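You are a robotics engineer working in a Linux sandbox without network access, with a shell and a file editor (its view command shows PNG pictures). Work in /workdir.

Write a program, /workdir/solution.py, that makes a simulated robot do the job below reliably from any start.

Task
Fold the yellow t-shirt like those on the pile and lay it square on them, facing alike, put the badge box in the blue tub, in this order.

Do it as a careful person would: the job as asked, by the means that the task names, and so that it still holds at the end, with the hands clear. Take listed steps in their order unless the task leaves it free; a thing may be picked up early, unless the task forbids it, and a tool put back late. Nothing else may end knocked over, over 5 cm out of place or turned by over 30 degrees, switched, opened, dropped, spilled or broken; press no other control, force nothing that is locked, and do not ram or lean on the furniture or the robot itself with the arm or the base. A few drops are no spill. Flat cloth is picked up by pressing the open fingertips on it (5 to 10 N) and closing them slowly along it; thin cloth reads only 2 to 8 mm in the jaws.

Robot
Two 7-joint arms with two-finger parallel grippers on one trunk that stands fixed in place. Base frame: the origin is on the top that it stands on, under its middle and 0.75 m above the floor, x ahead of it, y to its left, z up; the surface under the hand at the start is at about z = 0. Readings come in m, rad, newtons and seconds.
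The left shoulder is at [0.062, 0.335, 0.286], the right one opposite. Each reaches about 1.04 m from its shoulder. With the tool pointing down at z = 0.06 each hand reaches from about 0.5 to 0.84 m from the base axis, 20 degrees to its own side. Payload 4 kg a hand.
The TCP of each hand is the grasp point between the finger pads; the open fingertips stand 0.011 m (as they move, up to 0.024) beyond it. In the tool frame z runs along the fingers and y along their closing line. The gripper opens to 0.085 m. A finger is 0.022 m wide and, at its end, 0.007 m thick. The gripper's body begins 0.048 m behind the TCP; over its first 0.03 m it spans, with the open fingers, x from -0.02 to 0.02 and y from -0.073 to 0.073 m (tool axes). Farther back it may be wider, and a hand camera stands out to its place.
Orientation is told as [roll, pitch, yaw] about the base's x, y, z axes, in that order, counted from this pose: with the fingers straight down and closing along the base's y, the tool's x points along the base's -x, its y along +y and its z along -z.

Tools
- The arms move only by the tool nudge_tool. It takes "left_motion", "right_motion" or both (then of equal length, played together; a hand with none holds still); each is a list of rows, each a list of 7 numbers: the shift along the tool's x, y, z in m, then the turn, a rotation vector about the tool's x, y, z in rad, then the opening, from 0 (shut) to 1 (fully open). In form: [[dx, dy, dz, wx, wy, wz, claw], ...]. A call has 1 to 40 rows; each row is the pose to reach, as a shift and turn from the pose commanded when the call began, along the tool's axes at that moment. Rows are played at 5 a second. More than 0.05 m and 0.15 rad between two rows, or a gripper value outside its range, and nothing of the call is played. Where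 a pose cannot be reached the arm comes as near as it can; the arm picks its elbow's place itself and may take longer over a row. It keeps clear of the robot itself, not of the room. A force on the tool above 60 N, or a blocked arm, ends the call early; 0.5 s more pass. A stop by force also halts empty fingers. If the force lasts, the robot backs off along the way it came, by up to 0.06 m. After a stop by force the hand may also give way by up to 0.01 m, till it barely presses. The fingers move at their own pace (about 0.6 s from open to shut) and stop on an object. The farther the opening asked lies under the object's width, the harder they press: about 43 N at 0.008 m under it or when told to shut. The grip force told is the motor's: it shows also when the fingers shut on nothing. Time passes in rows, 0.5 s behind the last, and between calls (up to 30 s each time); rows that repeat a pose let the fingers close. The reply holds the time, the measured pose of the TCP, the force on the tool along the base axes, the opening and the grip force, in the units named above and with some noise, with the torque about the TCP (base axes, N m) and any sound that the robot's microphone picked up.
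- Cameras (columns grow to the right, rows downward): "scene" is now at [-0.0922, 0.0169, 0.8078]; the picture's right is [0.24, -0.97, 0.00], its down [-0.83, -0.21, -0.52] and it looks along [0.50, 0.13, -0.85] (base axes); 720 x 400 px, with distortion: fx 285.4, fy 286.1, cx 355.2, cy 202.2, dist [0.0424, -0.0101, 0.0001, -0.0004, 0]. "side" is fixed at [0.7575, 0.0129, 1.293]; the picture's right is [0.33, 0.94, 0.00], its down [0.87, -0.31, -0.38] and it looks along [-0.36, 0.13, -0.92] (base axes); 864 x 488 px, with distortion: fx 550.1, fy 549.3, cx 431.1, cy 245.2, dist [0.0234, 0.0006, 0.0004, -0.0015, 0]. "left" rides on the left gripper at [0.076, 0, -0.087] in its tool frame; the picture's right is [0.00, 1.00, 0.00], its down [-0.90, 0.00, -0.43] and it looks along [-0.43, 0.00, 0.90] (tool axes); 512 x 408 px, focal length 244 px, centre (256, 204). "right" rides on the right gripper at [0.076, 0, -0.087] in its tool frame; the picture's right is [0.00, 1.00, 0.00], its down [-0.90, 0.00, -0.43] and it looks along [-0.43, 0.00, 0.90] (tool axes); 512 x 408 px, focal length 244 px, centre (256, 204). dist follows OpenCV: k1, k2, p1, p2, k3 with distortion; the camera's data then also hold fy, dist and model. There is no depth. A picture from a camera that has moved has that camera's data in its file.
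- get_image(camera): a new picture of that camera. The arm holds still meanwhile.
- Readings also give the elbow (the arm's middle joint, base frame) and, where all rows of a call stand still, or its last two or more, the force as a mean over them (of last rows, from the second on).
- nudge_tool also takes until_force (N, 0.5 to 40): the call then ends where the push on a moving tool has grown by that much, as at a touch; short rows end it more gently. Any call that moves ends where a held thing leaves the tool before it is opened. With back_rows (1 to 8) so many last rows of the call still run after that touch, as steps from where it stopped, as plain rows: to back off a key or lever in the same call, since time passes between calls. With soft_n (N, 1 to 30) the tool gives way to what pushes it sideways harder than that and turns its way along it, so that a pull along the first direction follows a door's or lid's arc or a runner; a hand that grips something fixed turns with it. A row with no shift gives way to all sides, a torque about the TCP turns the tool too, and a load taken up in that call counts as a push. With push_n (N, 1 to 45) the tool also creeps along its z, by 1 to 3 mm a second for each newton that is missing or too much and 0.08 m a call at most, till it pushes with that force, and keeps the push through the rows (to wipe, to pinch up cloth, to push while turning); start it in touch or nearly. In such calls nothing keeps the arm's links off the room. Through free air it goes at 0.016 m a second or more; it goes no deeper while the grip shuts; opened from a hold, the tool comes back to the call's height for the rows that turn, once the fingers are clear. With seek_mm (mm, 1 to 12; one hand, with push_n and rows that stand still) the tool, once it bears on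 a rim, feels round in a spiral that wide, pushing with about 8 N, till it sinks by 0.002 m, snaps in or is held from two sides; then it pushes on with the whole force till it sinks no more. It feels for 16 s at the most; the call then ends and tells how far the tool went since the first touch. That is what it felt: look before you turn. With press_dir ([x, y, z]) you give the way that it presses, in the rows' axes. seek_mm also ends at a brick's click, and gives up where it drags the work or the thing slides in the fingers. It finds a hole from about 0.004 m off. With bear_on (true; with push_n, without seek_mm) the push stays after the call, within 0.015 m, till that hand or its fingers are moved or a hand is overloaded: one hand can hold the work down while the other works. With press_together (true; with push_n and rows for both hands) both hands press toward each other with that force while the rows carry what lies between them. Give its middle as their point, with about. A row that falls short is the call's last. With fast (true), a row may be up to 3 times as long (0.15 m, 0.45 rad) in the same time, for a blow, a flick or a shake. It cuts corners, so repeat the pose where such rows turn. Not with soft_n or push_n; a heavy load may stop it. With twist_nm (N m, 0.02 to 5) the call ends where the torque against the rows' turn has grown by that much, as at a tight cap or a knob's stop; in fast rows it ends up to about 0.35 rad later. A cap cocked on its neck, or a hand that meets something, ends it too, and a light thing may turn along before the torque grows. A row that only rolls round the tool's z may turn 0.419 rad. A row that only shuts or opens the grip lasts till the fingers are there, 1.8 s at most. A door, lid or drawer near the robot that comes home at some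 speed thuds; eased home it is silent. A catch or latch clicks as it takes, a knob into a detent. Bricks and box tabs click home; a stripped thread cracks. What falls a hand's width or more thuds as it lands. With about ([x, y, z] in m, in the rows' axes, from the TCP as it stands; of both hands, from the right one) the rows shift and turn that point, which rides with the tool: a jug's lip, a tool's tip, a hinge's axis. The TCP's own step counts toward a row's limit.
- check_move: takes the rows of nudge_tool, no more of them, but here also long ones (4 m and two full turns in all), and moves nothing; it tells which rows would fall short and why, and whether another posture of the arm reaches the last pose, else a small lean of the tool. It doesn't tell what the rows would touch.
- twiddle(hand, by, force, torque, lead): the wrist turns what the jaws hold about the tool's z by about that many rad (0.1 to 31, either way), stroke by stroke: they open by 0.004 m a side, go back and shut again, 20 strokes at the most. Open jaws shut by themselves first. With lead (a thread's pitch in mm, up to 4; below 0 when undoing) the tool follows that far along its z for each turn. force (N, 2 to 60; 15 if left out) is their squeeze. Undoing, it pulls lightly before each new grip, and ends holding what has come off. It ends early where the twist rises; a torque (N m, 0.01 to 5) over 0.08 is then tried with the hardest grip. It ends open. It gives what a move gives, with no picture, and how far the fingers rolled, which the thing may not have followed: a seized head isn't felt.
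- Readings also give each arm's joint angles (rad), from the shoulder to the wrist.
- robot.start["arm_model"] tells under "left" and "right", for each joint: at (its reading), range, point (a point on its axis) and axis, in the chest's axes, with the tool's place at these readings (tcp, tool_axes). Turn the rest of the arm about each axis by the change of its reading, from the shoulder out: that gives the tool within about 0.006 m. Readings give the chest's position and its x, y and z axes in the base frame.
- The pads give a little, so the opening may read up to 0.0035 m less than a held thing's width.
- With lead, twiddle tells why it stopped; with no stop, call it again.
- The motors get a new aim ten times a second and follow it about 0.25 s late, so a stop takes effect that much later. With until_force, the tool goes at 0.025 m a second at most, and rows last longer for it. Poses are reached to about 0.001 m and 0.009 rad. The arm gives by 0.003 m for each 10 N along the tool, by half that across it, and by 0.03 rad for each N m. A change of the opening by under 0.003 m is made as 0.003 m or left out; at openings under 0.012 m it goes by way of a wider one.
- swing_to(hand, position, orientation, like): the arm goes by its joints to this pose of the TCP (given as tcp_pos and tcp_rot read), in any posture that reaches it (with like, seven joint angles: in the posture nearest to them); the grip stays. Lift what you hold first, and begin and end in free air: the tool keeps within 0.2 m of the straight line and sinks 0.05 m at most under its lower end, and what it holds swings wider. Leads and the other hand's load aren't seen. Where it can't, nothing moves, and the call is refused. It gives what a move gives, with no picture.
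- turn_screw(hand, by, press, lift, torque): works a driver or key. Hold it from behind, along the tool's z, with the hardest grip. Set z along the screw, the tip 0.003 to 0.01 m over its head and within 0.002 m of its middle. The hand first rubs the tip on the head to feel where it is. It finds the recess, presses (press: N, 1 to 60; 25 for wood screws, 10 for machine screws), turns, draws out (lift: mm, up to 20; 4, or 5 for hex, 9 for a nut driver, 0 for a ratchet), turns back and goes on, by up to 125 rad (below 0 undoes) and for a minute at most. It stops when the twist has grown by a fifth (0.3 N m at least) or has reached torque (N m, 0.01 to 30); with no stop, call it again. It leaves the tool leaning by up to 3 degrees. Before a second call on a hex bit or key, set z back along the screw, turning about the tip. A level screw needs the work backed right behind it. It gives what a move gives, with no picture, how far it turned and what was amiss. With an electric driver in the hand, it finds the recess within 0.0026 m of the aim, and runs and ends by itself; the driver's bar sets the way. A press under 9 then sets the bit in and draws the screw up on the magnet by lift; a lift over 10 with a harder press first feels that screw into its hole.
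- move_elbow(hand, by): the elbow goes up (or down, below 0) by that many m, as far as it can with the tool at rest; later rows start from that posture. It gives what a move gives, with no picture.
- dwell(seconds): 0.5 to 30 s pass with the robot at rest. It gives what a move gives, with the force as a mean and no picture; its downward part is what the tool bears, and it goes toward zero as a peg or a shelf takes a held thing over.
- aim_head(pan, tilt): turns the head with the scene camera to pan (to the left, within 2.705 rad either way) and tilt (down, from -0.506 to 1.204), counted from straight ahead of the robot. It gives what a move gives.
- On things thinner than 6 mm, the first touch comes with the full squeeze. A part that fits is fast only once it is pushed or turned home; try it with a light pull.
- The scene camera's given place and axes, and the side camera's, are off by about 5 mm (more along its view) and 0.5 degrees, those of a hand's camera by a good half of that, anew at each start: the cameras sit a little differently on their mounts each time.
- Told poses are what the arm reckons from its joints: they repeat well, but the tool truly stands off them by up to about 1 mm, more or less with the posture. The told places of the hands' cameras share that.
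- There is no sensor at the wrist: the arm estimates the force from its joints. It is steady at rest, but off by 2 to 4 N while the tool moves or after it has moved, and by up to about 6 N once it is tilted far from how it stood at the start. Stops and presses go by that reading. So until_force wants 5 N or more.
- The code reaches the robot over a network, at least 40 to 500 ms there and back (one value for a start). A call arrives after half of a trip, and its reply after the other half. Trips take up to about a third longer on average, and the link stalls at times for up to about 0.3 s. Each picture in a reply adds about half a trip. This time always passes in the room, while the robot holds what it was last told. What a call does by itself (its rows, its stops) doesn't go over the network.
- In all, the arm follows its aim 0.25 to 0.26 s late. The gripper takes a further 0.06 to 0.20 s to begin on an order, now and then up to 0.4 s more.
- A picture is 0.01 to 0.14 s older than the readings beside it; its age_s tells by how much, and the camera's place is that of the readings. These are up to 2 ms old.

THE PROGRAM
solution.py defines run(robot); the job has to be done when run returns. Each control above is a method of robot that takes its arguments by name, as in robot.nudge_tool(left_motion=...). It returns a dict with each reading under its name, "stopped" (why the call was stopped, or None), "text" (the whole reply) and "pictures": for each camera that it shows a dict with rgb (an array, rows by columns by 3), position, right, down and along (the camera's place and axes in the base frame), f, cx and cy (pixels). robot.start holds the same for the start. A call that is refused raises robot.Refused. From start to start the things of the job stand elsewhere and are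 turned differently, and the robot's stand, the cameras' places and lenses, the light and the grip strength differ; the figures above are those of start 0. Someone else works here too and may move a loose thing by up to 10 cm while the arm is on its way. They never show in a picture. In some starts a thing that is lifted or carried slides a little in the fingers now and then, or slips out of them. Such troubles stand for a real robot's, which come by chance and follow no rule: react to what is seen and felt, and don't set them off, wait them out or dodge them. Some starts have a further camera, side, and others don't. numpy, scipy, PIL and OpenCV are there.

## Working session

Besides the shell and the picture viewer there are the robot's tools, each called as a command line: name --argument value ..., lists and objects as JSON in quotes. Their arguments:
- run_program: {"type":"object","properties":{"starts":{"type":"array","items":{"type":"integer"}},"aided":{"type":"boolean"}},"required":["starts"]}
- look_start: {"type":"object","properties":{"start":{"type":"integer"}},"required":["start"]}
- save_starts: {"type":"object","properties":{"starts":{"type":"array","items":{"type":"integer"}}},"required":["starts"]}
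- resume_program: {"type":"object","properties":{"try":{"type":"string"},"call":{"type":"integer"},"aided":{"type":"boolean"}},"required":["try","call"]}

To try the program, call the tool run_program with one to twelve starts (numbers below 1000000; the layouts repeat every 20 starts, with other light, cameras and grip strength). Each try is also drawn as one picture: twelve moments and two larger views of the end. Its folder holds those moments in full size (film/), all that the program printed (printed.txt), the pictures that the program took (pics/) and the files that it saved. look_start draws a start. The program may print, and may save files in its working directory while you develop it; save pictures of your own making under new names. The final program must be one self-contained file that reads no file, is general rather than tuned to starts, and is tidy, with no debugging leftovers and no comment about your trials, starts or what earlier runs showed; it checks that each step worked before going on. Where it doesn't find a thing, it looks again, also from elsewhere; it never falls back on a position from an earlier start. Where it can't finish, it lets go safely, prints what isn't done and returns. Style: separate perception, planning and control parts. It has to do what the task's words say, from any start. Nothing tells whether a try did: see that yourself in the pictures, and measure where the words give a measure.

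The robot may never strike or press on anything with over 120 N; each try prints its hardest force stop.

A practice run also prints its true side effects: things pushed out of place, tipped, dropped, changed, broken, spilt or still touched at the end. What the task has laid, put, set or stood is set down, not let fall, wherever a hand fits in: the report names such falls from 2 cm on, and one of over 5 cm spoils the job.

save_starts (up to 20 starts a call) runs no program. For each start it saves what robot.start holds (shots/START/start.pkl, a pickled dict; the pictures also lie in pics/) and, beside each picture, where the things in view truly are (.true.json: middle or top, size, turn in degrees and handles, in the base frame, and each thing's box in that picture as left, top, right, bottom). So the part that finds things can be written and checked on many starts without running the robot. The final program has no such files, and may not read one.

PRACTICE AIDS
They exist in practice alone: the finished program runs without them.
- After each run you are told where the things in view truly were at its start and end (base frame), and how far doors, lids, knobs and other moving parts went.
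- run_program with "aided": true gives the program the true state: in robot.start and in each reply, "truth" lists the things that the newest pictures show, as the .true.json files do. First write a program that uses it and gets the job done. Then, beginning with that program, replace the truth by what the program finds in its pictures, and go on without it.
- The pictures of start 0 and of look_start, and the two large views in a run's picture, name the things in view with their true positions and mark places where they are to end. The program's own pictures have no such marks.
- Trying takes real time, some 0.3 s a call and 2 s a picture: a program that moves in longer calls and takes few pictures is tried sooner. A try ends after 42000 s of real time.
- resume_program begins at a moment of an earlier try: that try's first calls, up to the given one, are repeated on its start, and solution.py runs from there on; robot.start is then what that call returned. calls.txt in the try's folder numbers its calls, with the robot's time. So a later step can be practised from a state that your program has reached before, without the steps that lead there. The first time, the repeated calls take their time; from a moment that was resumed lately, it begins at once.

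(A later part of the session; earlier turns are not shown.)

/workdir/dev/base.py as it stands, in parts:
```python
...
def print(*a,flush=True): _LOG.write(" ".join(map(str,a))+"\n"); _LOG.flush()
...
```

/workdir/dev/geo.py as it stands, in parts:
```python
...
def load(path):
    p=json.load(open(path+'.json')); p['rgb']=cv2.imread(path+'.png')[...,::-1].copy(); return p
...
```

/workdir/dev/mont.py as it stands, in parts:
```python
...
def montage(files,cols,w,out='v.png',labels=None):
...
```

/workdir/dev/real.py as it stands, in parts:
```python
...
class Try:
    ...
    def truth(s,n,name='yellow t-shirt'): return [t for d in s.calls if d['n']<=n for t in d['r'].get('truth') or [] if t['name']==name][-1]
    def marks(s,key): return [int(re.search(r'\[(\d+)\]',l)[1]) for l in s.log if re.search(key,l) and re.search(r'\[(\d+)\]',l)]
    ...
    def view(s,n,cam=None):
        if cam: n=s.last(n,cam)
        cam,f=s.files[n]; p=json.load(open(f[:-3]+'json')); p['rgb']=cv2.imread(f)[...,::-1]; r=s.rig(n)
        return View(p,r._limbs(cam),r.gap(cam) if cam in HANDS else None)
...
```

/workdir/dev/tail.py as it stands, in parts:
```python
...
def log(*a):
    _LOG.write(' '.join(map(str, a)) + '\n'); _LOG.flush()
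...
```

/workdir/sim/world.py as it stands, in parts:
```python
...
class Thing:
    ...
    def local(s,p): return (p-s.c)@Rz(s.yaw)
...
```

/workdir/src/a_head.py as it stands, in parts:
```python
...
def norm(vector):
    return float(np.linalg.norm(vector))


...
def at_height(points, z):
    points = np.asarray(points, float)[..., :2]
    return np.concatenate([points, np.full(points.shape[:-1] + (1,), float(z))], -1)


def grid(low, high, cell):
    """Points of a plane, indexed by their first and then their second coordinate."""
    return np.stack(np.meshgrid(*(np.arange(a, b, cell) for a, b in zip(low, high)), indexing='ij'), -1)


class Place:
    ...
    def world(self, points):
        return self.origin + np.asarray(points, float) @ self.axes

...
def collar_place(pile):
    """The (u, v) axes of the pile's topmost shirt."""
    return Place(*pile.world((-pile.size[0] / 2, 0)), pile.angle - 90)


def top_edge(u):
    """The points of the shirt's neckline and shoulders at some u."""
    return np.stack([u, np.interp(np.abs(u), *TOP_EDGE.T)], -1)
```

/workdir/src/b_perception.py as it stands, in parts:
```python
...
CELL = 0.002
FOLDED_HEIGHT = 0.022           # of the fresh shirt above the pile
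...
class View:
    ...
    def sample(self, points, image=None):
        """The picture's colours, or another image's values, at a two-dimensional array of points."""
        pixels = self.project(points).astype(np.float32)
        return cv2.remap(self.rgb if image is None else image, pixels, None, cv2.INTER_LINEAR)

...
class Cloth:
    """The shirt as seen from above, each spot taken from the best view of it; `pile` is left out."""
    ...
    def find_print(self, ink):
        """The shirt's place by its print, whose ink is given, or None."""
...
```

View /workdir/sim/v.png

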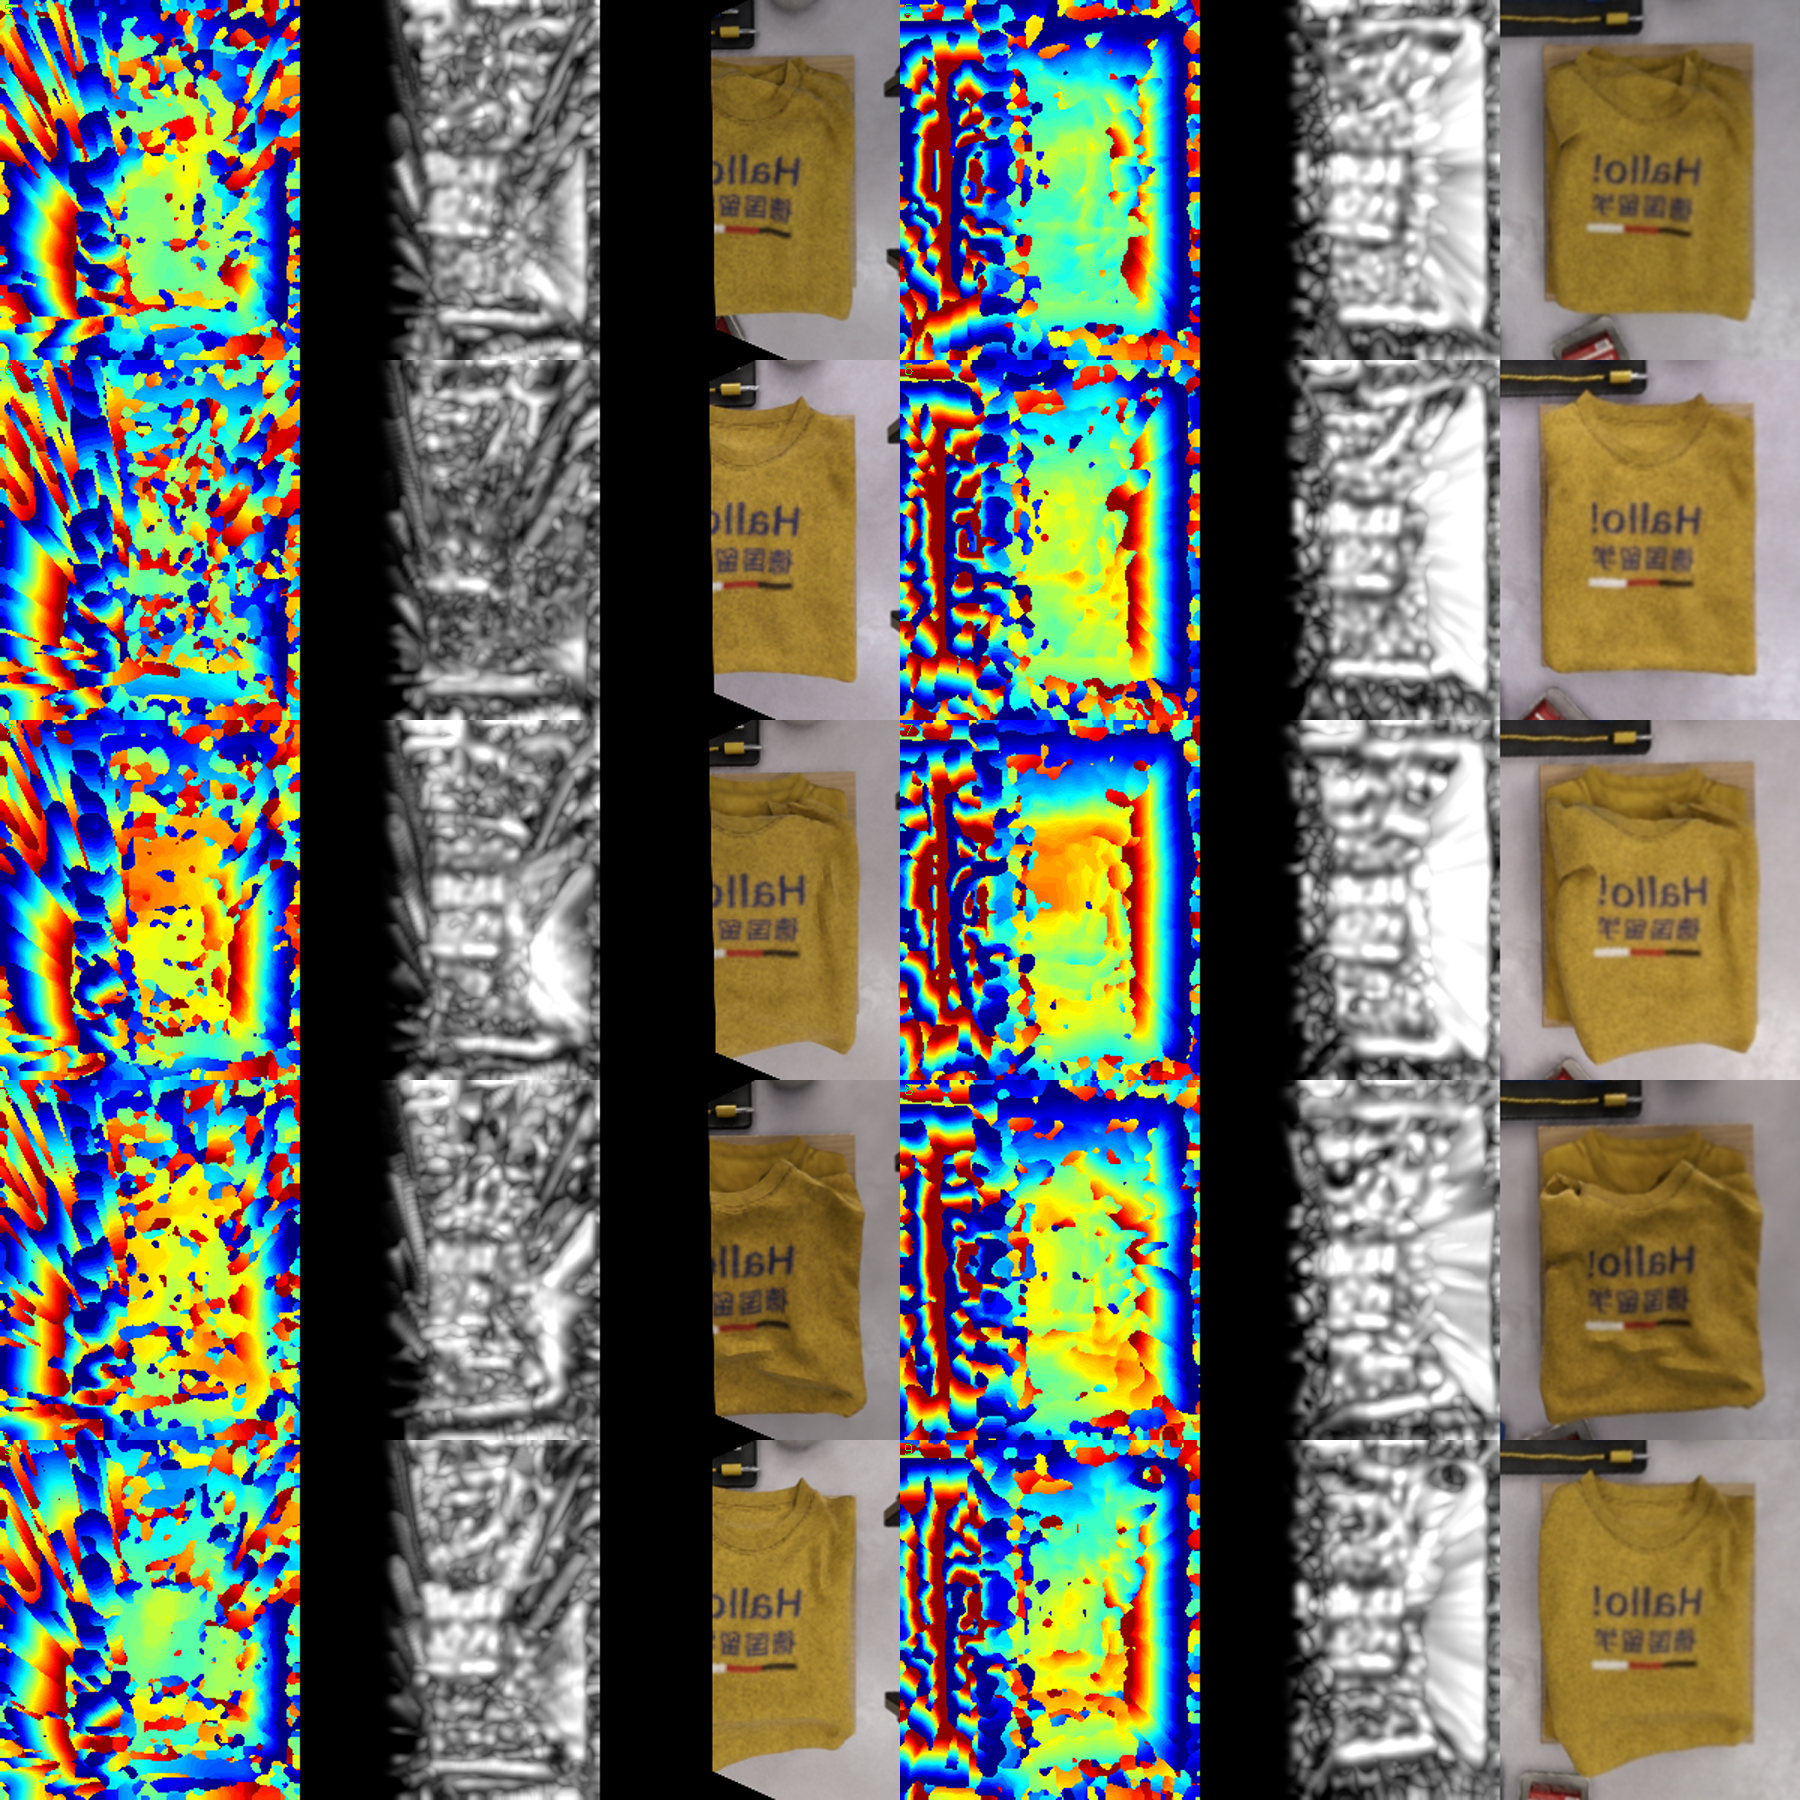

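```bash
cd /workdir && cat > dev/st2.py <<'E'
import sys; sys.path.insert(0,'/workdir/dev')
from real import *
def grain(view, place, z, lo, hi, a=0.8,b=3):
    shade = np.log(view.sample(at_height(place.world(grid(lo, hi, CELL)), z)).sum(-1) + 10)
    fine = cv2.GaussianBlur(shade, (0, 0), a) - cv2.GaussianBlur(shade, (0, 0), b)
    return fine / np.sqrt(cv2.GaussianBlur(fine ** 2, (0, 0), 2) + 1e-6)
for lane in map(int,sys.argv[2].split(',')):
    T=Try(sys.argv[1],lane); ink=np.load(T.dir+'/ink.npy')
    for n in T.marks(r'SQUARE \['):
        pile=T.pile(n); v=T.view(n,'left'); cl=Cloth([v],None,pile.top+FOLDED_HEIGHT/2); pl=cl.find_print(ink)
        nh=max(m for m in T.marks(r'< .*is_halved') if m<n); vh=T.view(nh,'right'); ph=Cloth([vh],T.pile(nh)).find_print(ink)
        print('lane',lane,n,'neck',collar_place(pile).local(np.array(T.truth(n)['neck'])),'print',collar_place(pile).local(pl.origin))
        for spot in ((-.1,.07),(-.05,.055),(0,.055),(.05,.055),(.1,.07),(0,.1),(-.1,.2),(.1,.2),(-.08,.32),(0,.32),(.08,.32)):
            s=np.array(spot); h=np.array((.03,.024)); R=.03
            A=grain(vh,ph,.004,s-h,s+h); B=grain(v,pl,pile.top+FOLDED_HEIGHT/2,s-h-R,s+h+R)
            r=cv2.matchTemplate(B,A,cv2.TM_CCOEFF_NORMED); i=np.unravel_index(r.argmax(),r.shape)
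            print(f'   {spot}: {r.max():.2f} {np.rint((np.array(i)*CELL-R)*1000).astype(int)}',end='')
        print()
E
python3 dev/st2.py 014 5,6,7,8,9
```

```text
lane 5 115 neck [-0.016  0.037] print [0.007 0.005]
   (-0.1, 0.07): 0.44 [-4 18]   (-0.05, 0.055): 0.46 [-4  8]   (0, 0.055): 0.56 [-12   6]   (0.05, 0.055): 0.37 [-16   8]   (0.1, 0.07): 0.34 [-18   8]   (0, 0.1): 0.56 [-4  4]   (-0.1, 0.2): 0.55 [2 2]   (0.1, 0.2): 0.48 [ -4 -10]   (-0.08, 0.32): 0.63 [2 2]   (0, 0.32): 0.51 [ 0 -2]   (0.08, 0.32): 0.40 [-2 -4]
lane 6 131 neck [-0.006  0.014] print [-0.001 -0.011]
   (-0.1, 0.07): 0.44 [-2 -2]   (-0.05, 0.055): 0.55 [8 8]   (0, 0.055): 0.66 [-6  4]   (0.05, 0.055): 0.74 [-6  4]   (0.1, 0.07): 0.42 [-2  0]   (0, 0.1): 0.71 [-2 -2]   (-0.1, 0.2): 0.71 [0 0]   (0.1, 0.2): 0.70 [-2  0]   (-0.08, 0.32): 0.65 [0 4]   (0, 0.32): 0.70 [-4  0]   (0.08, 0.32): 0.53 [-4  2]
lane 7 137 neck [-0.033  0.107] print [0.012 0.003]
   (-0.1, 0.07): 0.32 [-28 -10]   (-0.05, 0.055): 0.34 [-8  0]   (0, 0.055): 0.50 [ 6 -2]   (0.05, 0.055): 0.39 [-16 -18]   (0.1, 0.07): 0.27 [-30 -28]   (0, 0.1): 0.39 [ -8 -30]   (-0.1, 0.2): 0.52 [-2 -2]   (0.1, 0.2): 0.33 [-4 -8]   (-0.08, 0.32): 0.35 [0 4]   (0, 0.32): 0.44 [0 2]   (0.08, 0.32): 0.56 [-4  0]
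lane 8 353 neck [-0.035  0.11 ] print [-0.014  0.016]
   (-0.1, 0.07): 0.31 [30  2]   (-0.05, 0.055): 0.41 [ 18 -22]   (0, 0.055): 0.61 [  2 -20]   (0.05, 0.055): 0.32 [  0 -18]   (0.1, 0.07): 0.26 [ 26 -28]   (0, 0.1): 0.40 [30 30]   (-0.1, 0.2): 0.48 [-6  4]   (0.1, 0.2): 0.32 [10  6]   (-0.08, 0.32): 0.35 [-18   0]   (0, 0.32): 0.36 [-20   2]   (0.08, 0.32): 0.29 [ 12 -14]
lane 9 121 neck [-0.001  0.014] print [ 0.002 -0.005]
   (-0.1, 0.07): 0.70 [ 0 -8]   (-0.05, 0.055): 0.47 [ 6 -2]   (0, 0.055): 0.73 [-4  0]   (0.05, 0.055): 0.52 [2 0]   (0.1, 0.07): 0.34 [ 2 -4]   (0, 0.1): 0.84 [ 2 -2]   (-0.1, 0.2): 0.74 [ 0 -2]   (0.1, 0.2): 0.44 [ 0 -4]   (-0.08, 0.32): 0.57 [0 8]   (0, 0.32): 0.52 [0 6]   (0.08, 0.32): 0.34 [0 6]
```

```bash
cd /workdir && cat > dev/st3.py <<'E'
import sys; sys.path.insert(0,'/workdir/dev')
from real import *
for lane in map(int,sys.argv[2].split(',')):
    T=Try(sys.argv[1],lane); ink=np.load(T.dir+'/ink.npy')
    for n in T.marks(r'SQUARE \['):
        pile=T.pile(n); v=T.view(n,'left'); cl=Cloth([v],None,pile.top+FOLDED_HEIGHT/2); pl=cl.find_print(ink)
        nh=max(m for m in T.marks(r'< .*is_halved') if m<n); vh=T.view(nh,'right'); ph=Cloth([vh],T.pile(nh)).find_print(ink)
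        g=grid((-.125,0),(.125,.35),CELL); u,w=np.moveaxis(g,-1,0)
        collar=(w>top_edge(u)[...,1]+.02)&(w<.125); body=(w>=.125)&((abs(u)>.088)|(w>.28))&(w<.335)
        print('lane',lane,n,end=' ')
        for view,p,z in ((vh,ph,.004),(v,pl,pile.top+FOLDED_HEIGHT/2)):
            c=view.sample(at_height(p.world(g),z)); sl=ndimage.gaussian_gradient_magnitude(np.log(c[...,:2].sum(-1)+10),2)/CELL
            print('| collar',[round((sl[collar]>t).sum()*.04,1) for t in (15,22,30,40)],'body',[round((sl[body]>t).sum()*.04,1) for t in (15,22,30,40)],end=' ')
        print()
E
python3 dev/st3.py 014 5,6,7,8,9 | sed 's/np.float64//g'
```

```text
lane 5 115 | collar [(8.0), (0.2), (0.0), (0.0)] body [(7.3), (0.7), (0.0), (0.0)] | collar [(27.6), (8.6), (3.5), (0.6)] body [(23.4), (9.4), (1.0), (0.0)] 
lane 6 131 | collar [(5.8), (0.1), (0.0), (0.0)] body [(0.0), (0.0), (0.0), (0.0)] | collar [(6.0), (0.0), (0.0), (0.0)] body [(1.0), (0.0), (0.0), (0.0)] 
lane 7 137 | collar [(1.6), (0.0), (0.0), (0.0)] body [(1.7), (0.0), (0.0), (0.0)] | collar [(54.3), (22.9), (12.8), (5.4)] body [(27.8), (8.9), (1.7), (0.0)] 
lane 8 353 | collar [(30.1), (5.8), (0.1), (0.0)] body [(43.9), (18.6), (9.5), (3.8)] | collar [(71.6), (36.6), (17.3), (7.1)] body [(53.7), (26.4), (9.8), (0.8)] 
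lane 9 121 | collar [(4.0), (0.0), (0.0), (0.0)] body [(2.2), (0.0), (0.0), (0.0)] | collar [(9.8), (0.0), (0.0), (0.0)] body [(1.9), (0.0), (0.0), (0.0)] 
```

```bash
cd /workdir && cat > dev/st4.py <<'E'
import sys; sys.path.insert(0,'/workdir/dev')
from real import *
ims=[]
for lane in map(int,sys.argv[2].split(',')):
    T=Try(sys.argv[1],lane)
    for n in T.marks(r'< .*find_pile')[1:2]+T.marks(r'< .*find_pile')[-1:]:
        pile=T.pile(n); v=T.view(n,'left'); p=collar_place(pile)
        g=grid((-.125,0),(.125,.35),CELL); u,w=np.moveaxis(g,-1,0)
        collar=(w>top_edge(u)[...,1]+.02)&(w<.125); body=(w>=.125)&((abs(u)>.088)|(w>.28))&(w<.335)
        c=v.sample(at_height(p.world(g),pile.top)); sl=ndimage.gaussian_gradient_magnitude(np.log(c[...,:2].sum(-1)+10),2)/CELL
        print(lane,n,'collar',np.percentile(sl[collar],[50,90,98]).round(1),'body',np.percentile(sl[body],[50,90,98]).round(1),'rgb',c[body].mean(0).round())
        ims.append(np.ascontiguousarray(np.uint8(np.clip(c*1.3,0,255))[...,::-1].transpose(1,0,2)))
mont.montage(ims,5,300)
E
python3 dev/st4.py 014 5,6,7,8,9
```

```text
5 19 collar [ 4.3 14.2 23.5] body [2.9 5.2 6.8] rgb [133. 106.  33.]
5 100 collar [ 4.7 14.3 23.1] body [3.  5.3 6.9] rgb [128. 102.  31.]
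6 19 collar [ 4.3 12.  19.2] body [3.1 5.4 6.8] rgb [173. 137.  47.]
6 116 collar [ 4.2 12.2 18.9] body [3.  5.4 7.3] rgb [175. 138.  48.]
7 19 collar [ 4.  13.2 22. ] body [2.8 4.9 6.2] rgb [162. 127.  42.]
7 122 collar [ 4.  13.  20.5] body [2.6 4.7 6. ] rgb [167. 132.  45.]
8 19 collar [ 5.  13.  21.2] body [3.8 7.2 9. ] rgb [130.  98.  28.]
8 338 collar [ 4.9 12.9 20.8] body [3.5 6.4 8.1] rgb [126.  95.  27.]
9 19 collar [ 3.9 12.7 21. ] body [2.8 4.9 6.4] rgb [173. 138.  45.]
9 106 collar [ 4.5 12.8 20.3] body [2.8 4.9 6.3] rgb [157. 125.  40.]
```

```bash
cd /workdir && ls -lt sim | head -20; cat sim/z7.py; ls -lt /tmp/*.py | head
```

```text
total 8512
-rw-r--r--  1 agent agent 1190093 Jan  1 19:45 v.png
-rw-r--r--  1 agent agent 1950541 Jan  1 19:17 v1.png
drwxr-xr-x 13 agent agent    4096 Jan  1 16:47 o
drwxr-xr-x  2 agent agent    4096 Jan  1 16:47 heaps
-rw-r--r--  1 agent agent    1003 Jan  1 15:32 z7.py
-rw-r--r--  1 agent agent     653 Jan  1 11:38 a17.txt
-rw-r--r--  1 agent agent     652 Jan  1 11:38 a12.txt
-rw-r--r--  1 agent agent    1342 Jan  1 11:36 devtest2.py
-rw-r--r--  1 agent agent    1023 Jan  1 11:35 a.txt
-rw-r--r--  1 agent agent 5349192 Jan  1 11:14 v2.png
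-rw-r--r--  1 agent agent    1296 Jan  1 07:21 z5.py
-rw-r--r--  1 agent agent    1160 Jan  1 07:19 z6.py
-rw-r--r--  1 agent agent   20457 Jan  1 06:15 world.py
-rw-r--r--  1 agent agent    3355 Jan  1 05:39 lab2.py
-rw-r--r--  1 agent agent    1242 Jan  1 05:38 z3.py
-rw-r--r--  1 agent agent     328 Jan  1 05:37 z4.py
-rw-r--r--  1 agent agent    4536 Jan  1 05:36 go.py
-rw-r--r--  1 agent agent     320 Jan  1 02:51 b.txt
-rw-r--r--  1 agent agent    2066 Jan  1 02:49 cl2.py
from z5 import *
def one(n,drag,squeeze):
    R,rig,desk,f=setup(n,**dict(lb=.017,comp=.03)); learn(R,rig,desk); G.DRAG=drag
    P=Place(.04,.06,-90); C.POS[:,:2]=P.world(np.c_[-C.UV[:,0]*squeeze,C.UV[:,1]]); C.POS[:,0]=np.where(C.POS[:,0]<.13,.26-C.POS[:,0],C.POS[:,0]); C.POS[:,2]=.002+.008*(C.UV[:,1]<.09)+(squeeze<1)*.008*(1+np.sin(C.UV[:,0]*70)); C.DV[:]=0; R.quiet=0; R.idle(1.5)
    try:
        f.fold_in_half(0.); cloth,pl=f.look_closely(Place(.48,-.17,0)); ims=[top(R,(.48,0),.8,f'{drag} {squeeze}')]
        print(n,drag,squeeze,'origin',pl.origin,pl.angle,'fold',fold_misfits(cloth,pl,.363),'hem',[pl.local(R.point(u,.675)[:2]) for u in(-.22,0,.22)],R.warnings[:3])
        slide(R,desk,.385); f.lay_on_pile(cloth,pl); R.idle(.6); t=final(R)
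    except Exception as e: t=repr(e); ims=[top(R,(.48,0),.8,t)]; traceback.print_exc()
    print(n,t,R.warnings[:3]); c=(*desk.pile.origin,.06)
    return ims+[top(R,c[:2],.55,f'{n} {t}')]
par(one,[(0,0.,1),(0,.045,1),(1,.045,.92),(2,.06,1)],4,440)
-rw-r--r-- 1 agent agent  416 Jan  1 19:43 /tmp/post.py
-rw-r--r-- 1 agent agent  820 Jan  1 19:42 /tmp/sz.py
-rw-r--r-- 1 agent agent 1268 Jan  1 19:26 /tmp/sh.py
-rw-r--r-- 1 agent agent  908 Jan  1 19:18 /tmp/hang.py
-rw-r--r-- 1 agent agent  603 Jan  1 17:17 /tmp/reach.py
-rw-r--r-- 1 agent agent  587 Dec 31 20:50 /tmp/d.py
```

```bash
which gcc cc clang tcc; python3 -c "import numba" ; python3 -c "import mujoco; print(mujoco.__version__)"; cd /workdir; ls sim; sed -n 1,60p sim/cl2.py | cut -c1-200
```

```text
3.10.0
a.txt
a12.txt
a17.txt
b.txt
ck.sh
cl.py
cl2.py
cloth.py
devtest.py
devtest2.py
go.py
heaps
jit.py
kin.py
lab.py
lab2.py
mont.py
o
old_a_head.py
old_c_control.py
render.py
t0.py
tops.py
two.sh
v.png
v1.png
v2.png
world.py
x0.py
x1.py
x2.py
x2b.py
x3.py
x4.py
x5.py
x6.py
y1.py
y2.py
y3.py
z1.py
z2.py
z3.py
z4.py
z5.py
z6.py
z7.py
from cl import *
def ik(h,w,q,q3):
    a=ARM[h]; R=tool_axes(*w[3:6]); p=w[:3]-TIP*R[:,2]; q=q.copy()
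    for k in range(80):
        x,Q,P,A=a.fk(q); e=np.r_[p-x,.3*Rotation.from_matrix(R@Q.T).as_rotvec()]; J=np.vstack([np.cross(A,x-P).T,.3*A.T]); Ji=J.T@np.linalg.inv(J@J.T+1e-4*np.eye(6))
        g=np.zeros(7); g[2]=.5*(q3-q[2]); d=Ji@e+(np.eye(7)-Ji@J)@g; d*=min(1,.2/abs(d).max()); q=np.clip(q+d,a.rng[:,0]+.03,a.rng[:,1]-.03)
        if abs(d).max()<2e-3: break
    return q,np.linalg.norm(e)
def test(name,spots,stances,show=False):
    wp={h:touching(h,at_height(p,0),y,0.) for h,(p,y) in spots.items()}; hold=Hold(wp); x,y,_,line=hold.stance
    tr=hold.tracks(stances(x,y,line),.3,3); Q={}
    for h in HANDS:
        for s3 in(-.5,0,.5):
            q=np.array([-np.radians(tr[h][0,3])*SIDE[h],.8,0,1.5,0,.8,np.radians(tr[h][0,5])*SIDE[h]]); L=[]
            for w in tr[h]: q,e=ik(h,w,q,s3); L.append(np.r_[q,e])
            Q[h,s3]=np.array(L)
    out=[]
    for a,b in((0,0),(-.5,-.5),(-.5,.5),(.5,-.5),(.5,.5)):
        c=[(*clear(l[:7],r[:7])[0],i) for i,(l,r) in enumerate(zip(Q['left',a],Q['right',b]))]; m=min(c); out.append(f'{m[0]:.3f} {m[1]}/{m[2]}@{m[3]}')
    print(name,len(tr['left']),out)
    for h in HANDS: print('   ',h,'dip',tr[h][:,4].min(),tr[h][:,4].max(),'roll',tr[h][:,5].min().round(),tr[h][:,5].max().round(),'q',Q[h,0].min(0).round(1)[:7],Q[h,0].max(0).round(2),'step',abs(np.d
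L=.365; SG=-1
for CY in(-.21,-.18):
  for goal,xs in((180,.535),(0,.42)):
    test(f'halve {goal} {CY}',fold_line_pinches([np.array([xs,.12+s*.217]) for s in(1,-1)],goal),lambda x,y,line:[(x,y,.2,line),(x,y,L+.05,line),(FOLD_X,-.05,L+.05,goal),(FOLD_X,CY-.025,L+.05,goal),(F
for py in(.33,.36,.40):
    pile=Block(.377,py,2,(.365,.288,.043)); grips=np.array([(.147,.1),(.147,.34)]); pl=Place(FOLD_X,py-.555,0); z=zigzag(pile,grips)
    test(f'zig {py}',fold_line_pinches(pl.world(grips),2),lambda x,y,line:[(x-.05,y,.2,line),(x-.12,y,z[0][2],line),*z])which: no gcc in (/usr/local/sbin:/usr/local/bin:/usr/sbin:/usr/bin:/sbin:/bin)
which: no cc in (/usr/local/sbin:/usr/local/bin:/usr/sbin:/usr/bin:/sbin:/bin)
which: no clang in (/usr/local/sbin:/usr/local/bin:/usr/sbin:/usr/bin:/sbin:/bin)
which: no tcc in (/usr/local/sbin:/usr/local/bin:/usr/sbin:/usr/bin:/sbin:/bin)
Traceback (most recent call last):
  File "<string>", line 1, in <module>
    import numba
ModuleNotFoundError: No module named 'numba'
```

```bash
cd /workdir && cat > sim/strip.py <<'E'
import numpy as np,sys
np.set_printoptions(precision=3,suppress=True,linewidth=200)
def track(path,speed,calm=3):
    P=np.array(path,float); s=np.r_[0,np.cumsum(np.linalg.norm(np.diff(P,axis=0),axis=1))]; n=int(np.ceil(s[-1]/(speed*.2)))
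    T=np.array([np.interp(np.linspace(0,s[-1],n+1)[1:],s,c) for c in P.T]).T; pad=np.vstack([P[:1]]*(calm-1)+[T]+[P[-1:]]*(calm-1))
    return np.vstack([P[:1],[pad[i:i+calm].mean(0) for i in range(n+calm-1)]])
def sim(tracks,par,NT=36,NL=32,snap=None):
    K=len(tracks); ds=.01; dt=1.5e-4; lb,mu,muc,ahead,drag=[np.array(c)[:,None] for c in zip(*par)]
    rows=max(map(len,tracks))+3; TR=np.array([np.vstack([t,np.repeat(t[-1:],rows-len(t),0)]) for t in tracks]); TR=TR[...,0]+1j*TR[...,1]
    A=TR[:,:1]-1j*ds*np.arange(NT+1)*(0.352/.36); B=TR[:,:1]+.003+(-1j+ahead)/abs(-1j+ahead)*ds*np.arange(NL+1)*(.308/.32)
    la,lbb=ds*.352/.36,ds*.308/.32; VA=0*A; VB=0*B; kb=981*lb**3/ds**3; ar=np.arange(K)[:,None]; out=[]
    def internal(X,V,l):
        d=np.diff(X); L=abs(d); t=d/L; f=(7e6*(L-l)+300*(np.diff(V)*t.conj()).real)*t; F=np.zeros_like(X); F[:,:-1]+=f; F[:,1:]-=f
        c=kb*(np.diff(d)+.003*np.diff(V,2)); F[:,:-2]-=c; F[:,1:-1]+=2*c; F[:,2:]-=c
        N=np.maximum(2e5*(.001-X.imag)-200*V.imag*(X.imag<.001),0)*(X.imag<.001); F+=1j*N-np.clip(V.real/dt*.5,-mu*N,mu*N)
        return F-9.81j-drag*V
    for s in range(int((rows-1)*.2/dt)):
        t=s*dt/.2; i=int(t); H=TR[:,i]+(t-i)*(TR[:,min(i+1,rows-1)]-TR[:,i])
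        FA=internal(A,VA,la); FB=internal(B,VB,lbb)+9.81*ahead*np.clip((B.imag.min(1,keepdims=True)+.02)/.02,0,1)*(B.imag>.02)*np.clip(H.imag[:,None]/.3,0,1)**4
        if s%15==0: j=abs(A[:,:,None]-((B[:,1:]+B[:,:-1])/2)[:,None]).argmin(2)
        p,q=B[ar,j],B[ar,j+1]; tt=(q-p)/abs(q-p); rel=(A-p)*tt.conj(); a=rel.real/lbb; gap=-rel.imag   # top lies to the right of the way down
        on=(a>-.2)&(a<1.2)&(gap<.003)&(gap>-.006); a=np.clip(a,0,1); rv=(VA-(VB[ar,j]*(1-a)+VB[ar,j+1]*a))*tt.conj()
        N=np.maximum(1e5*(.003-gap)+100*rv.imag,0)*on; f=(-1j*N-np.clip(rv.real/dt*.2,-muc*N,muc*N))*tt
        FA+=f; np.add.at(FB,(ar+0*j,j),-f*(1-a)); np.add.at(FB,(ar+0*j,j+1),-f*a)
        VA+=FA*dt; VB+=FB*dt; A+=VA*dt; B+=VB*dt
        A[:,0]=H; B[:,0]=H+.003; VA[:,0]=VB[:,0]=0
        if snap and s%snap==0: out.append((A.copy(),B.copy()))
    return (H.real-A[:,-1].real),(H.real-B[:,-1].real),A.real.min(1),out
if __name__=='__main__':
    paths={'014':[(-.22,.41),(-.185,.345),(.16,.025),(.195,.01)],
     '013':[(-.22,.41),(-.185,.345),(.115,.025),(.15,.01)],
     'plan':[(-.22,.4),(-.21,.345),(-.15,.29),(-.04,.245),(.165,.025),(.19,.01)],
     'steep':[(-.22,.4),(-.21,.345),(-.185,.28),(-.05,.24),(.165,.025),(.19,.01)],
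     'far':[(-.24,.4),(-.23,.345),(-.19,.29),(-.03,.26),(.165,.025),(.19,.01)],
     'far2':[(-.24,.4),(-.23,.345),(-.2,.28),(.0,.22),(.165,.025),(.19,.01)],
     'high':[(-.24,.4),(-.23,.345),(-.2,.29),(-.05,.28),(.165,.04),(.19,.01)],
     'low':[(-.22,.4),(-.21,.345),(-.16,.26),(.0,.2),(.165,.025),(.19,.01)]}
    pars=[(.02,.5,.5,.1,1.5),(.02,.4,.9,.1,1.5),(.03,.4,.9,.1,1.5),(.025,.7,1.,.1,3)]
    tr=[track(p,.25) for p in paths.values() for _ in pars]
    a,b,m,out=sim(tr,pars*len(paths),snap=2000)
    for i,k in enumerate(paths): s=slice(i*len(pars),(i+1)*len(pars)); print(f'{k:6}','top',a[s],'hem',b[s],'min y',m[s])
    import cv2
    im=np.full((230*len(paths),1000,3),255,np.uint8)
    for i in range(len(paths)):
        for c,p in enumerate((1,2)):
            for A,B in out:
                for X,col in((A,(0,0,255)),(B,(255,0,0))): x=X[i*len(pars)+p]; cv2.polylines(im,[np.c_[(x.real+.3)*900+500*c,230*i+220-x.imag*500].astype(np.int32)],False,col,1,cv2.LINE_AA)
    cv2.imwrite('/workdir/sim/v.png',im)
E
time python3 sim/strip.py
```

```text
014    top [0.351 0.351 0.351 0.351] hem [0.303 0.303 0.303 0.303] min y [-0.156 -0.156 -0.156 -0.156]
013    top [0.351 0.351 0.351 0.351] hem [0.282 0.281 0.279 0.29 ] min y [-0.201 -0.201 -0.201 -0.201]
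plan   top [0.351 0.351 0.351 0.351] hem [0.303 0.302 0.303 0.303] min y [-0.161 -0.161 -0.161 -0.161]
steep  top [0.351 0.351 0.351 0.351] hem [0.303 0.303 0.303 0.303] min y [-0.161 -0.161 -0.161 -0.161]
far    top [0.351 0.351 0.351 0.351] hem [0.303 0.302 0.303 0.303] min y [-0.161 -0.161 -0.161 -0.161]
far2   top [0.351 0.351 0.351 0.351] hem [0.303 0.303 0.303 0.303] min y [-0.161 -0.161 -0.161 -0.161]
high   top [0.351 0.351 0.351 0.351] hem [0.303 0.301 0.303 0.303] min y [-0.161 -0.161 -0.161 -0.161]
low    top [0.351 0.351 0.351 0.351] hem [0.303 0.303 0.303 0.303] min y [-0.161 -0.161 -0.161 -0.161]
real	0m9.257s
user	0m9.159s
sys	0m0.035s
```

```bash
cd /workdir && sed -i 's/pars=\[.*/pars=[(.02,.25,1.,.1,1.5),(.02,.3,2.,.1,1.5),(.03,.3,2.,.1,1.5),(.02,.2,3.,.15,1.5),(.015,.5,3.,.15,1.5)]/' sim/strip.py && python3 sim/strip.py
```

```text
014    top [0.351 0.351 0.351 0.351 0.331] hem [0.294 0.285 0.285 0.266 0.264] min y [-0.156 -0.156 -0.156 -0.156 -0.146]
013    top [0.351 0.351 0.351 0.351 0.351] hem [0.277 0.278 0.271 0.256 0.26 ] min y [-0.201 -0.201 -0.201 -0.201 -0.201]
plan   top [0.351 0.351 0.351 0.351 0.351] hem [0.294 0.284 0.302 0.275 0.281] min y [-0.161 -0.161 -0.161 -0.161 -0.161]
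steep  top [0.351 0.351 0.351 0.244 0.292] hem [0.302 0.302 0.303 0.303 0.277] min y [-0.161 -0.161 -0.161 -0.054 -0.131]
far    top [0.351 0.351 0.351 0.351 0.351] hem [0.288 0.284 0.302 0.282 0.286] min y [-0.161 -0.161 -0.161 -0.161 -0.161]
far2   top [0.351 0.351 0.351 0.351 0.331] hem [0.302 0.302 0.302 0.284 0.303] min y [-0.161 -0.161 -0.161 -0.161 -0.141]
high   top [0.351 0.351 0.352 0.351 0.351] hem [0.282 0.279 0.301 0.274 0.281] min y [-0.161 -0.161 -0.162 -0.161 -0.161]
low    top [0.351 0.351 0.351 0.043 0.292] hem [0.301 0.302 0.303 0.203 0.274] min y [-0.161 -0.161 -0.161  0.102 -0.102]
```

View /workdir/sim/v.png

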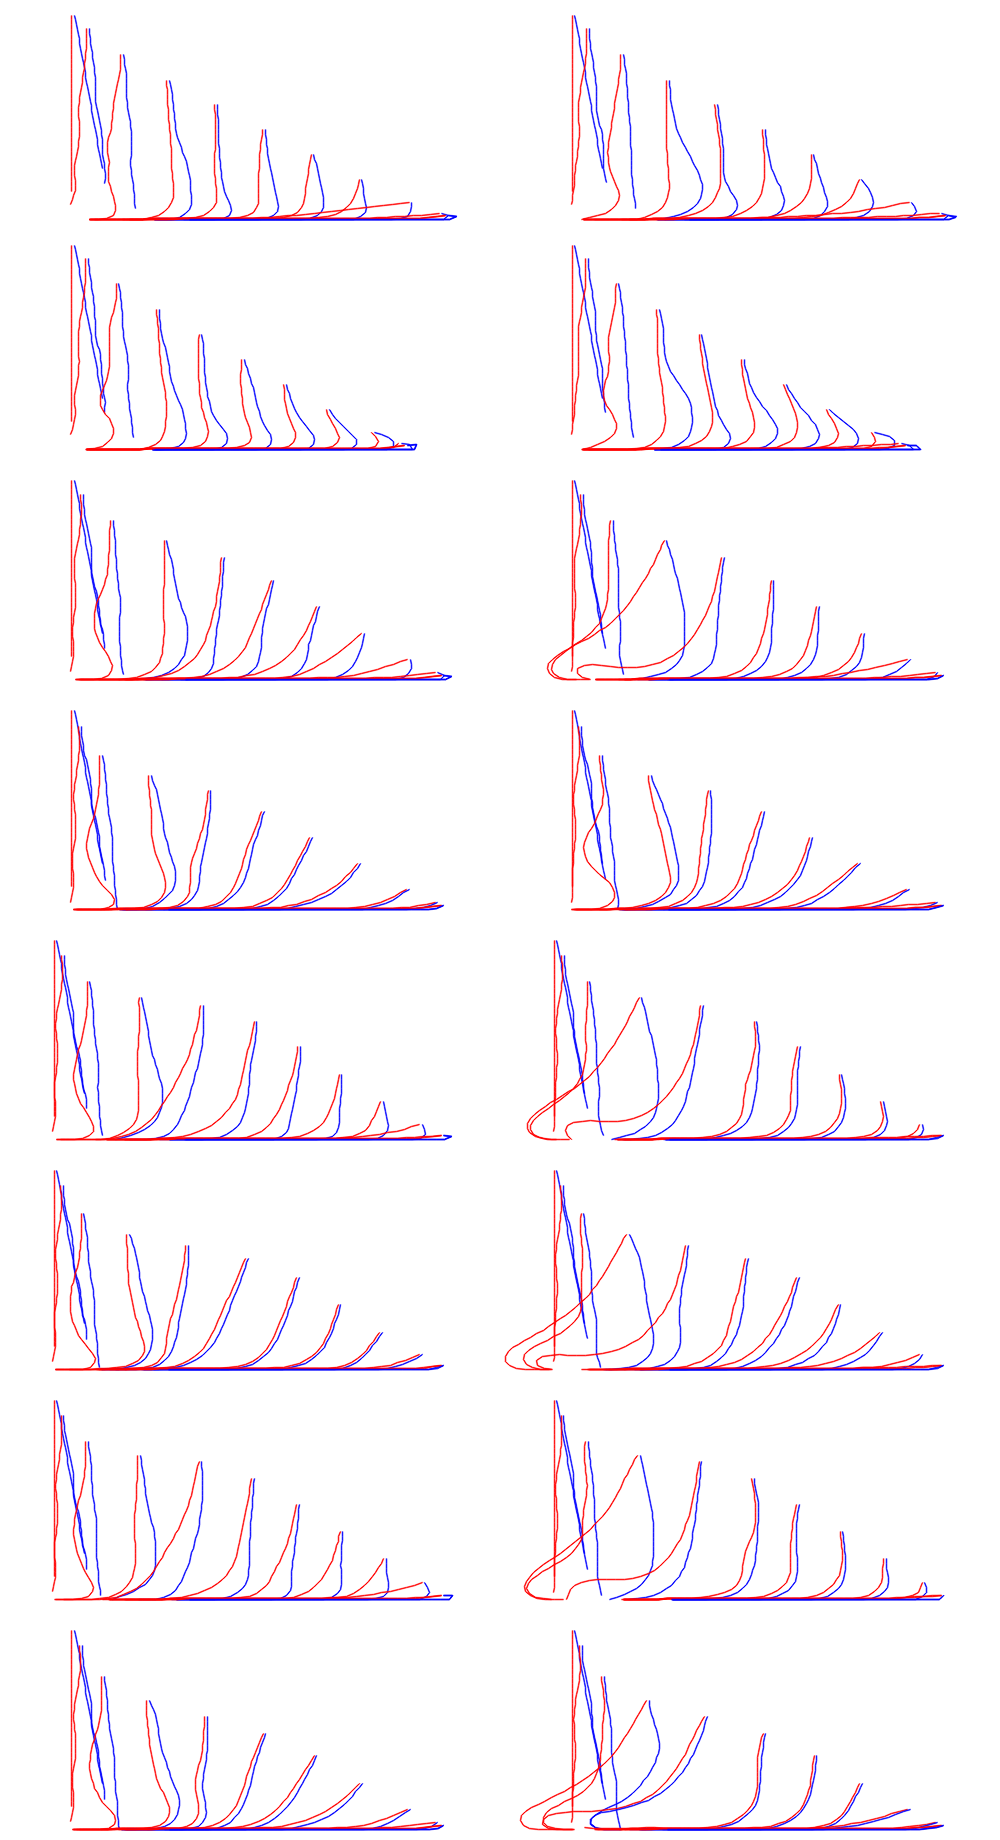

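```bash
cd /workdir && cat > sim/strip2.py <<'E'
from strip import *
import itertools,multiprocessing as mp
pars=[(.02,.3,2.,.1,1.5),(.03,.3,2.,.1,1.5),(.02,.2,3.,.15,1.5),(.015,.5,3.,.15,1.5),(.025,.4,2.,.05,3)]
y0=-.235
paths=[[(y0,.4),(y0+.025,.35),(y0+.025+s*(.35-z2),z2),(y3,z3),(.175,.025),(.2,.01)] for s in(.6,.9) for z2,z3 in((.28,.25),(.25,.23),(.22,.2),(.19,.16)) for y3 in(.0,.05,.1)]
def f(ps):
    a,b,m,_=sim([track(p,.25) for p in ps for _ in pars],pars*len(ps)); return a.reshape(len(ps),-1),b.reshape(len(ps),-1)
with mp.Pool(2) as P: R=P.map(f,[paths[:12],paths[12:]])
for p,a,b in zip(paths,np.vstack([r[0] for r in R]),np.vstack([r[1] for r in R])): print(np.array(p[2:4]).ravel(),a,b,b.mean().round(3))
E
cd sim && time python3 strip2.py
```

```text
[-0.168  0.28   0.     0.25 ] [0.351 0.351 0.351 0.351 0.351] [0.295 0.302 0.279 0.286 0.302] 0.293
[-0.168  0.28   0.05   0.25 ] [0.314 0.314 0.305 0.329 0.334] [0.246 0.258 0.234 0.257 0.276] 0.254
[-0.168  0.28   0.1    0.25 ] [0.275 0.283 0.265 0.285 0.294] [0.208 0.229 0.195 0.216 0.238] 0.217
[-0.15  0.25  0.    0.23] [0.351 0.351 0.351 0.351 0.351] [0.296 0.302 0.277 0.287 0.3  ] 0.293
[-0.15  0.25  0.05  0.23] [0.335 0.352 0.331 0.351 0.351] [0.277 0.301 0.255 0.286 0.301] 0.284
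[-0.15  0.25  0.1   0.23] [0.282 0.298 0.276 0.296 0.309] [0.224 0.242 0.205 0.232 0.256] 0.232
[-0.132  0.22   0.     0.2  ] [0.351 0.351 0.351 0.351 0.351] [0.297 0.273 0.274 0.284 0.288] 0.283
[-0.132  0.22   0.05   0.2  ] [0.351 0.351 0.351 0.351 0.351] [0.295 0.285 0.277 0.285 0.295] 0.287
[-0.132  0.22   0.1    0.2  ] [0.315 0.332 0.31  0.338 0.347] [0.256 0.26  0.236 0.267 0.274] 0.259
[-0.114  0.19   0.     0.16 ] [0.351 0.351 0.351 0.351 0.351] [0.294 0.262 0.302 0.282 0.28 ] 0.284
[-0.114  0.19   0.05   0.16 ] [0.351 0.351 0.351 0.351 0.351] [0.298 0.27  0.276 0.283 0.293] 0.284
[-0.114  0.19   0.1    0.16 ] [0.351 0.351 0.351 0.351 0.351] [0.293 0.272 0.274 0.283 0.289] 0.282
[-0.147  0.28   0.     0.25 ] [0.351 0.351 0.351 0.351 0.351] [0.286 0.291 0.28  0.284 0.301] 0.288
[-0.147  0.28   0.05   0.25 ] [0.314 0.312 0.303 0.329 0.333] [0.249 0.255 0.234 0.261 0.276] 0.255
[-0.147  0.28   0.1    0.25 ] [0.275 0.283 0.263 0.286 0.293] [0.208 0.226 0.194 0.217 0.237] 0.216
[-0.12  0.25  0.    0.23] [0.351 0.352 0.351 0.351 0.351] [0.286 0.3   0.268 0.283 0.3  ] 0.287
[-0.12  0.25  0.05  0.23] [0.339 0.351 0.333 0.351 0.351] [0.27  0.292 0.256 0.287 0.299] 0.281
[-0.12  0.25  0.1   0.23] [0.289 0.306 0.28  0.299 0.31 ] [0.224 0.243 0.206 0.238 0.255] 0.233
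[-0.093  0.22   0.     0.2  ] [0.312 0.351 0.292 0.351 0.351] [0.267 0.285 0.254 0.278 0.287] 0.274
[-0.093  0.22   0.05   0.2  ] [0.351 0.351 0.351 0.351 0.351] [0.279 0.278 0.265 0.281 0.289] 0.278
[-0.093  0.22   0.1    0.2  ] [0.32  0.335 0.313 0.336 0.347] [0.249 0.26  0.235 0.269 0.274] 0.257
[-0.066  0.19   0.     0.16 ] [0.351 0.351 0.351 0.351 0.351] [0.28  0.259 0.269 0.28  0.279] 0.273
[-0.066  0.19   0.05   0.16 ] [0.312 0.351 0.292 0.351 0.351] [0.264 0.286 0.248 0.278 0.283] 0.272
[-0.066  0.19   0.1    0.16 ] [0.351 0.351 0.351 0.351 0.351] [0.279 0.274 0.266 0.278 0.286] 0.276
real	0m14.024s
user	0m26.443s
sys	0m0.052s
```

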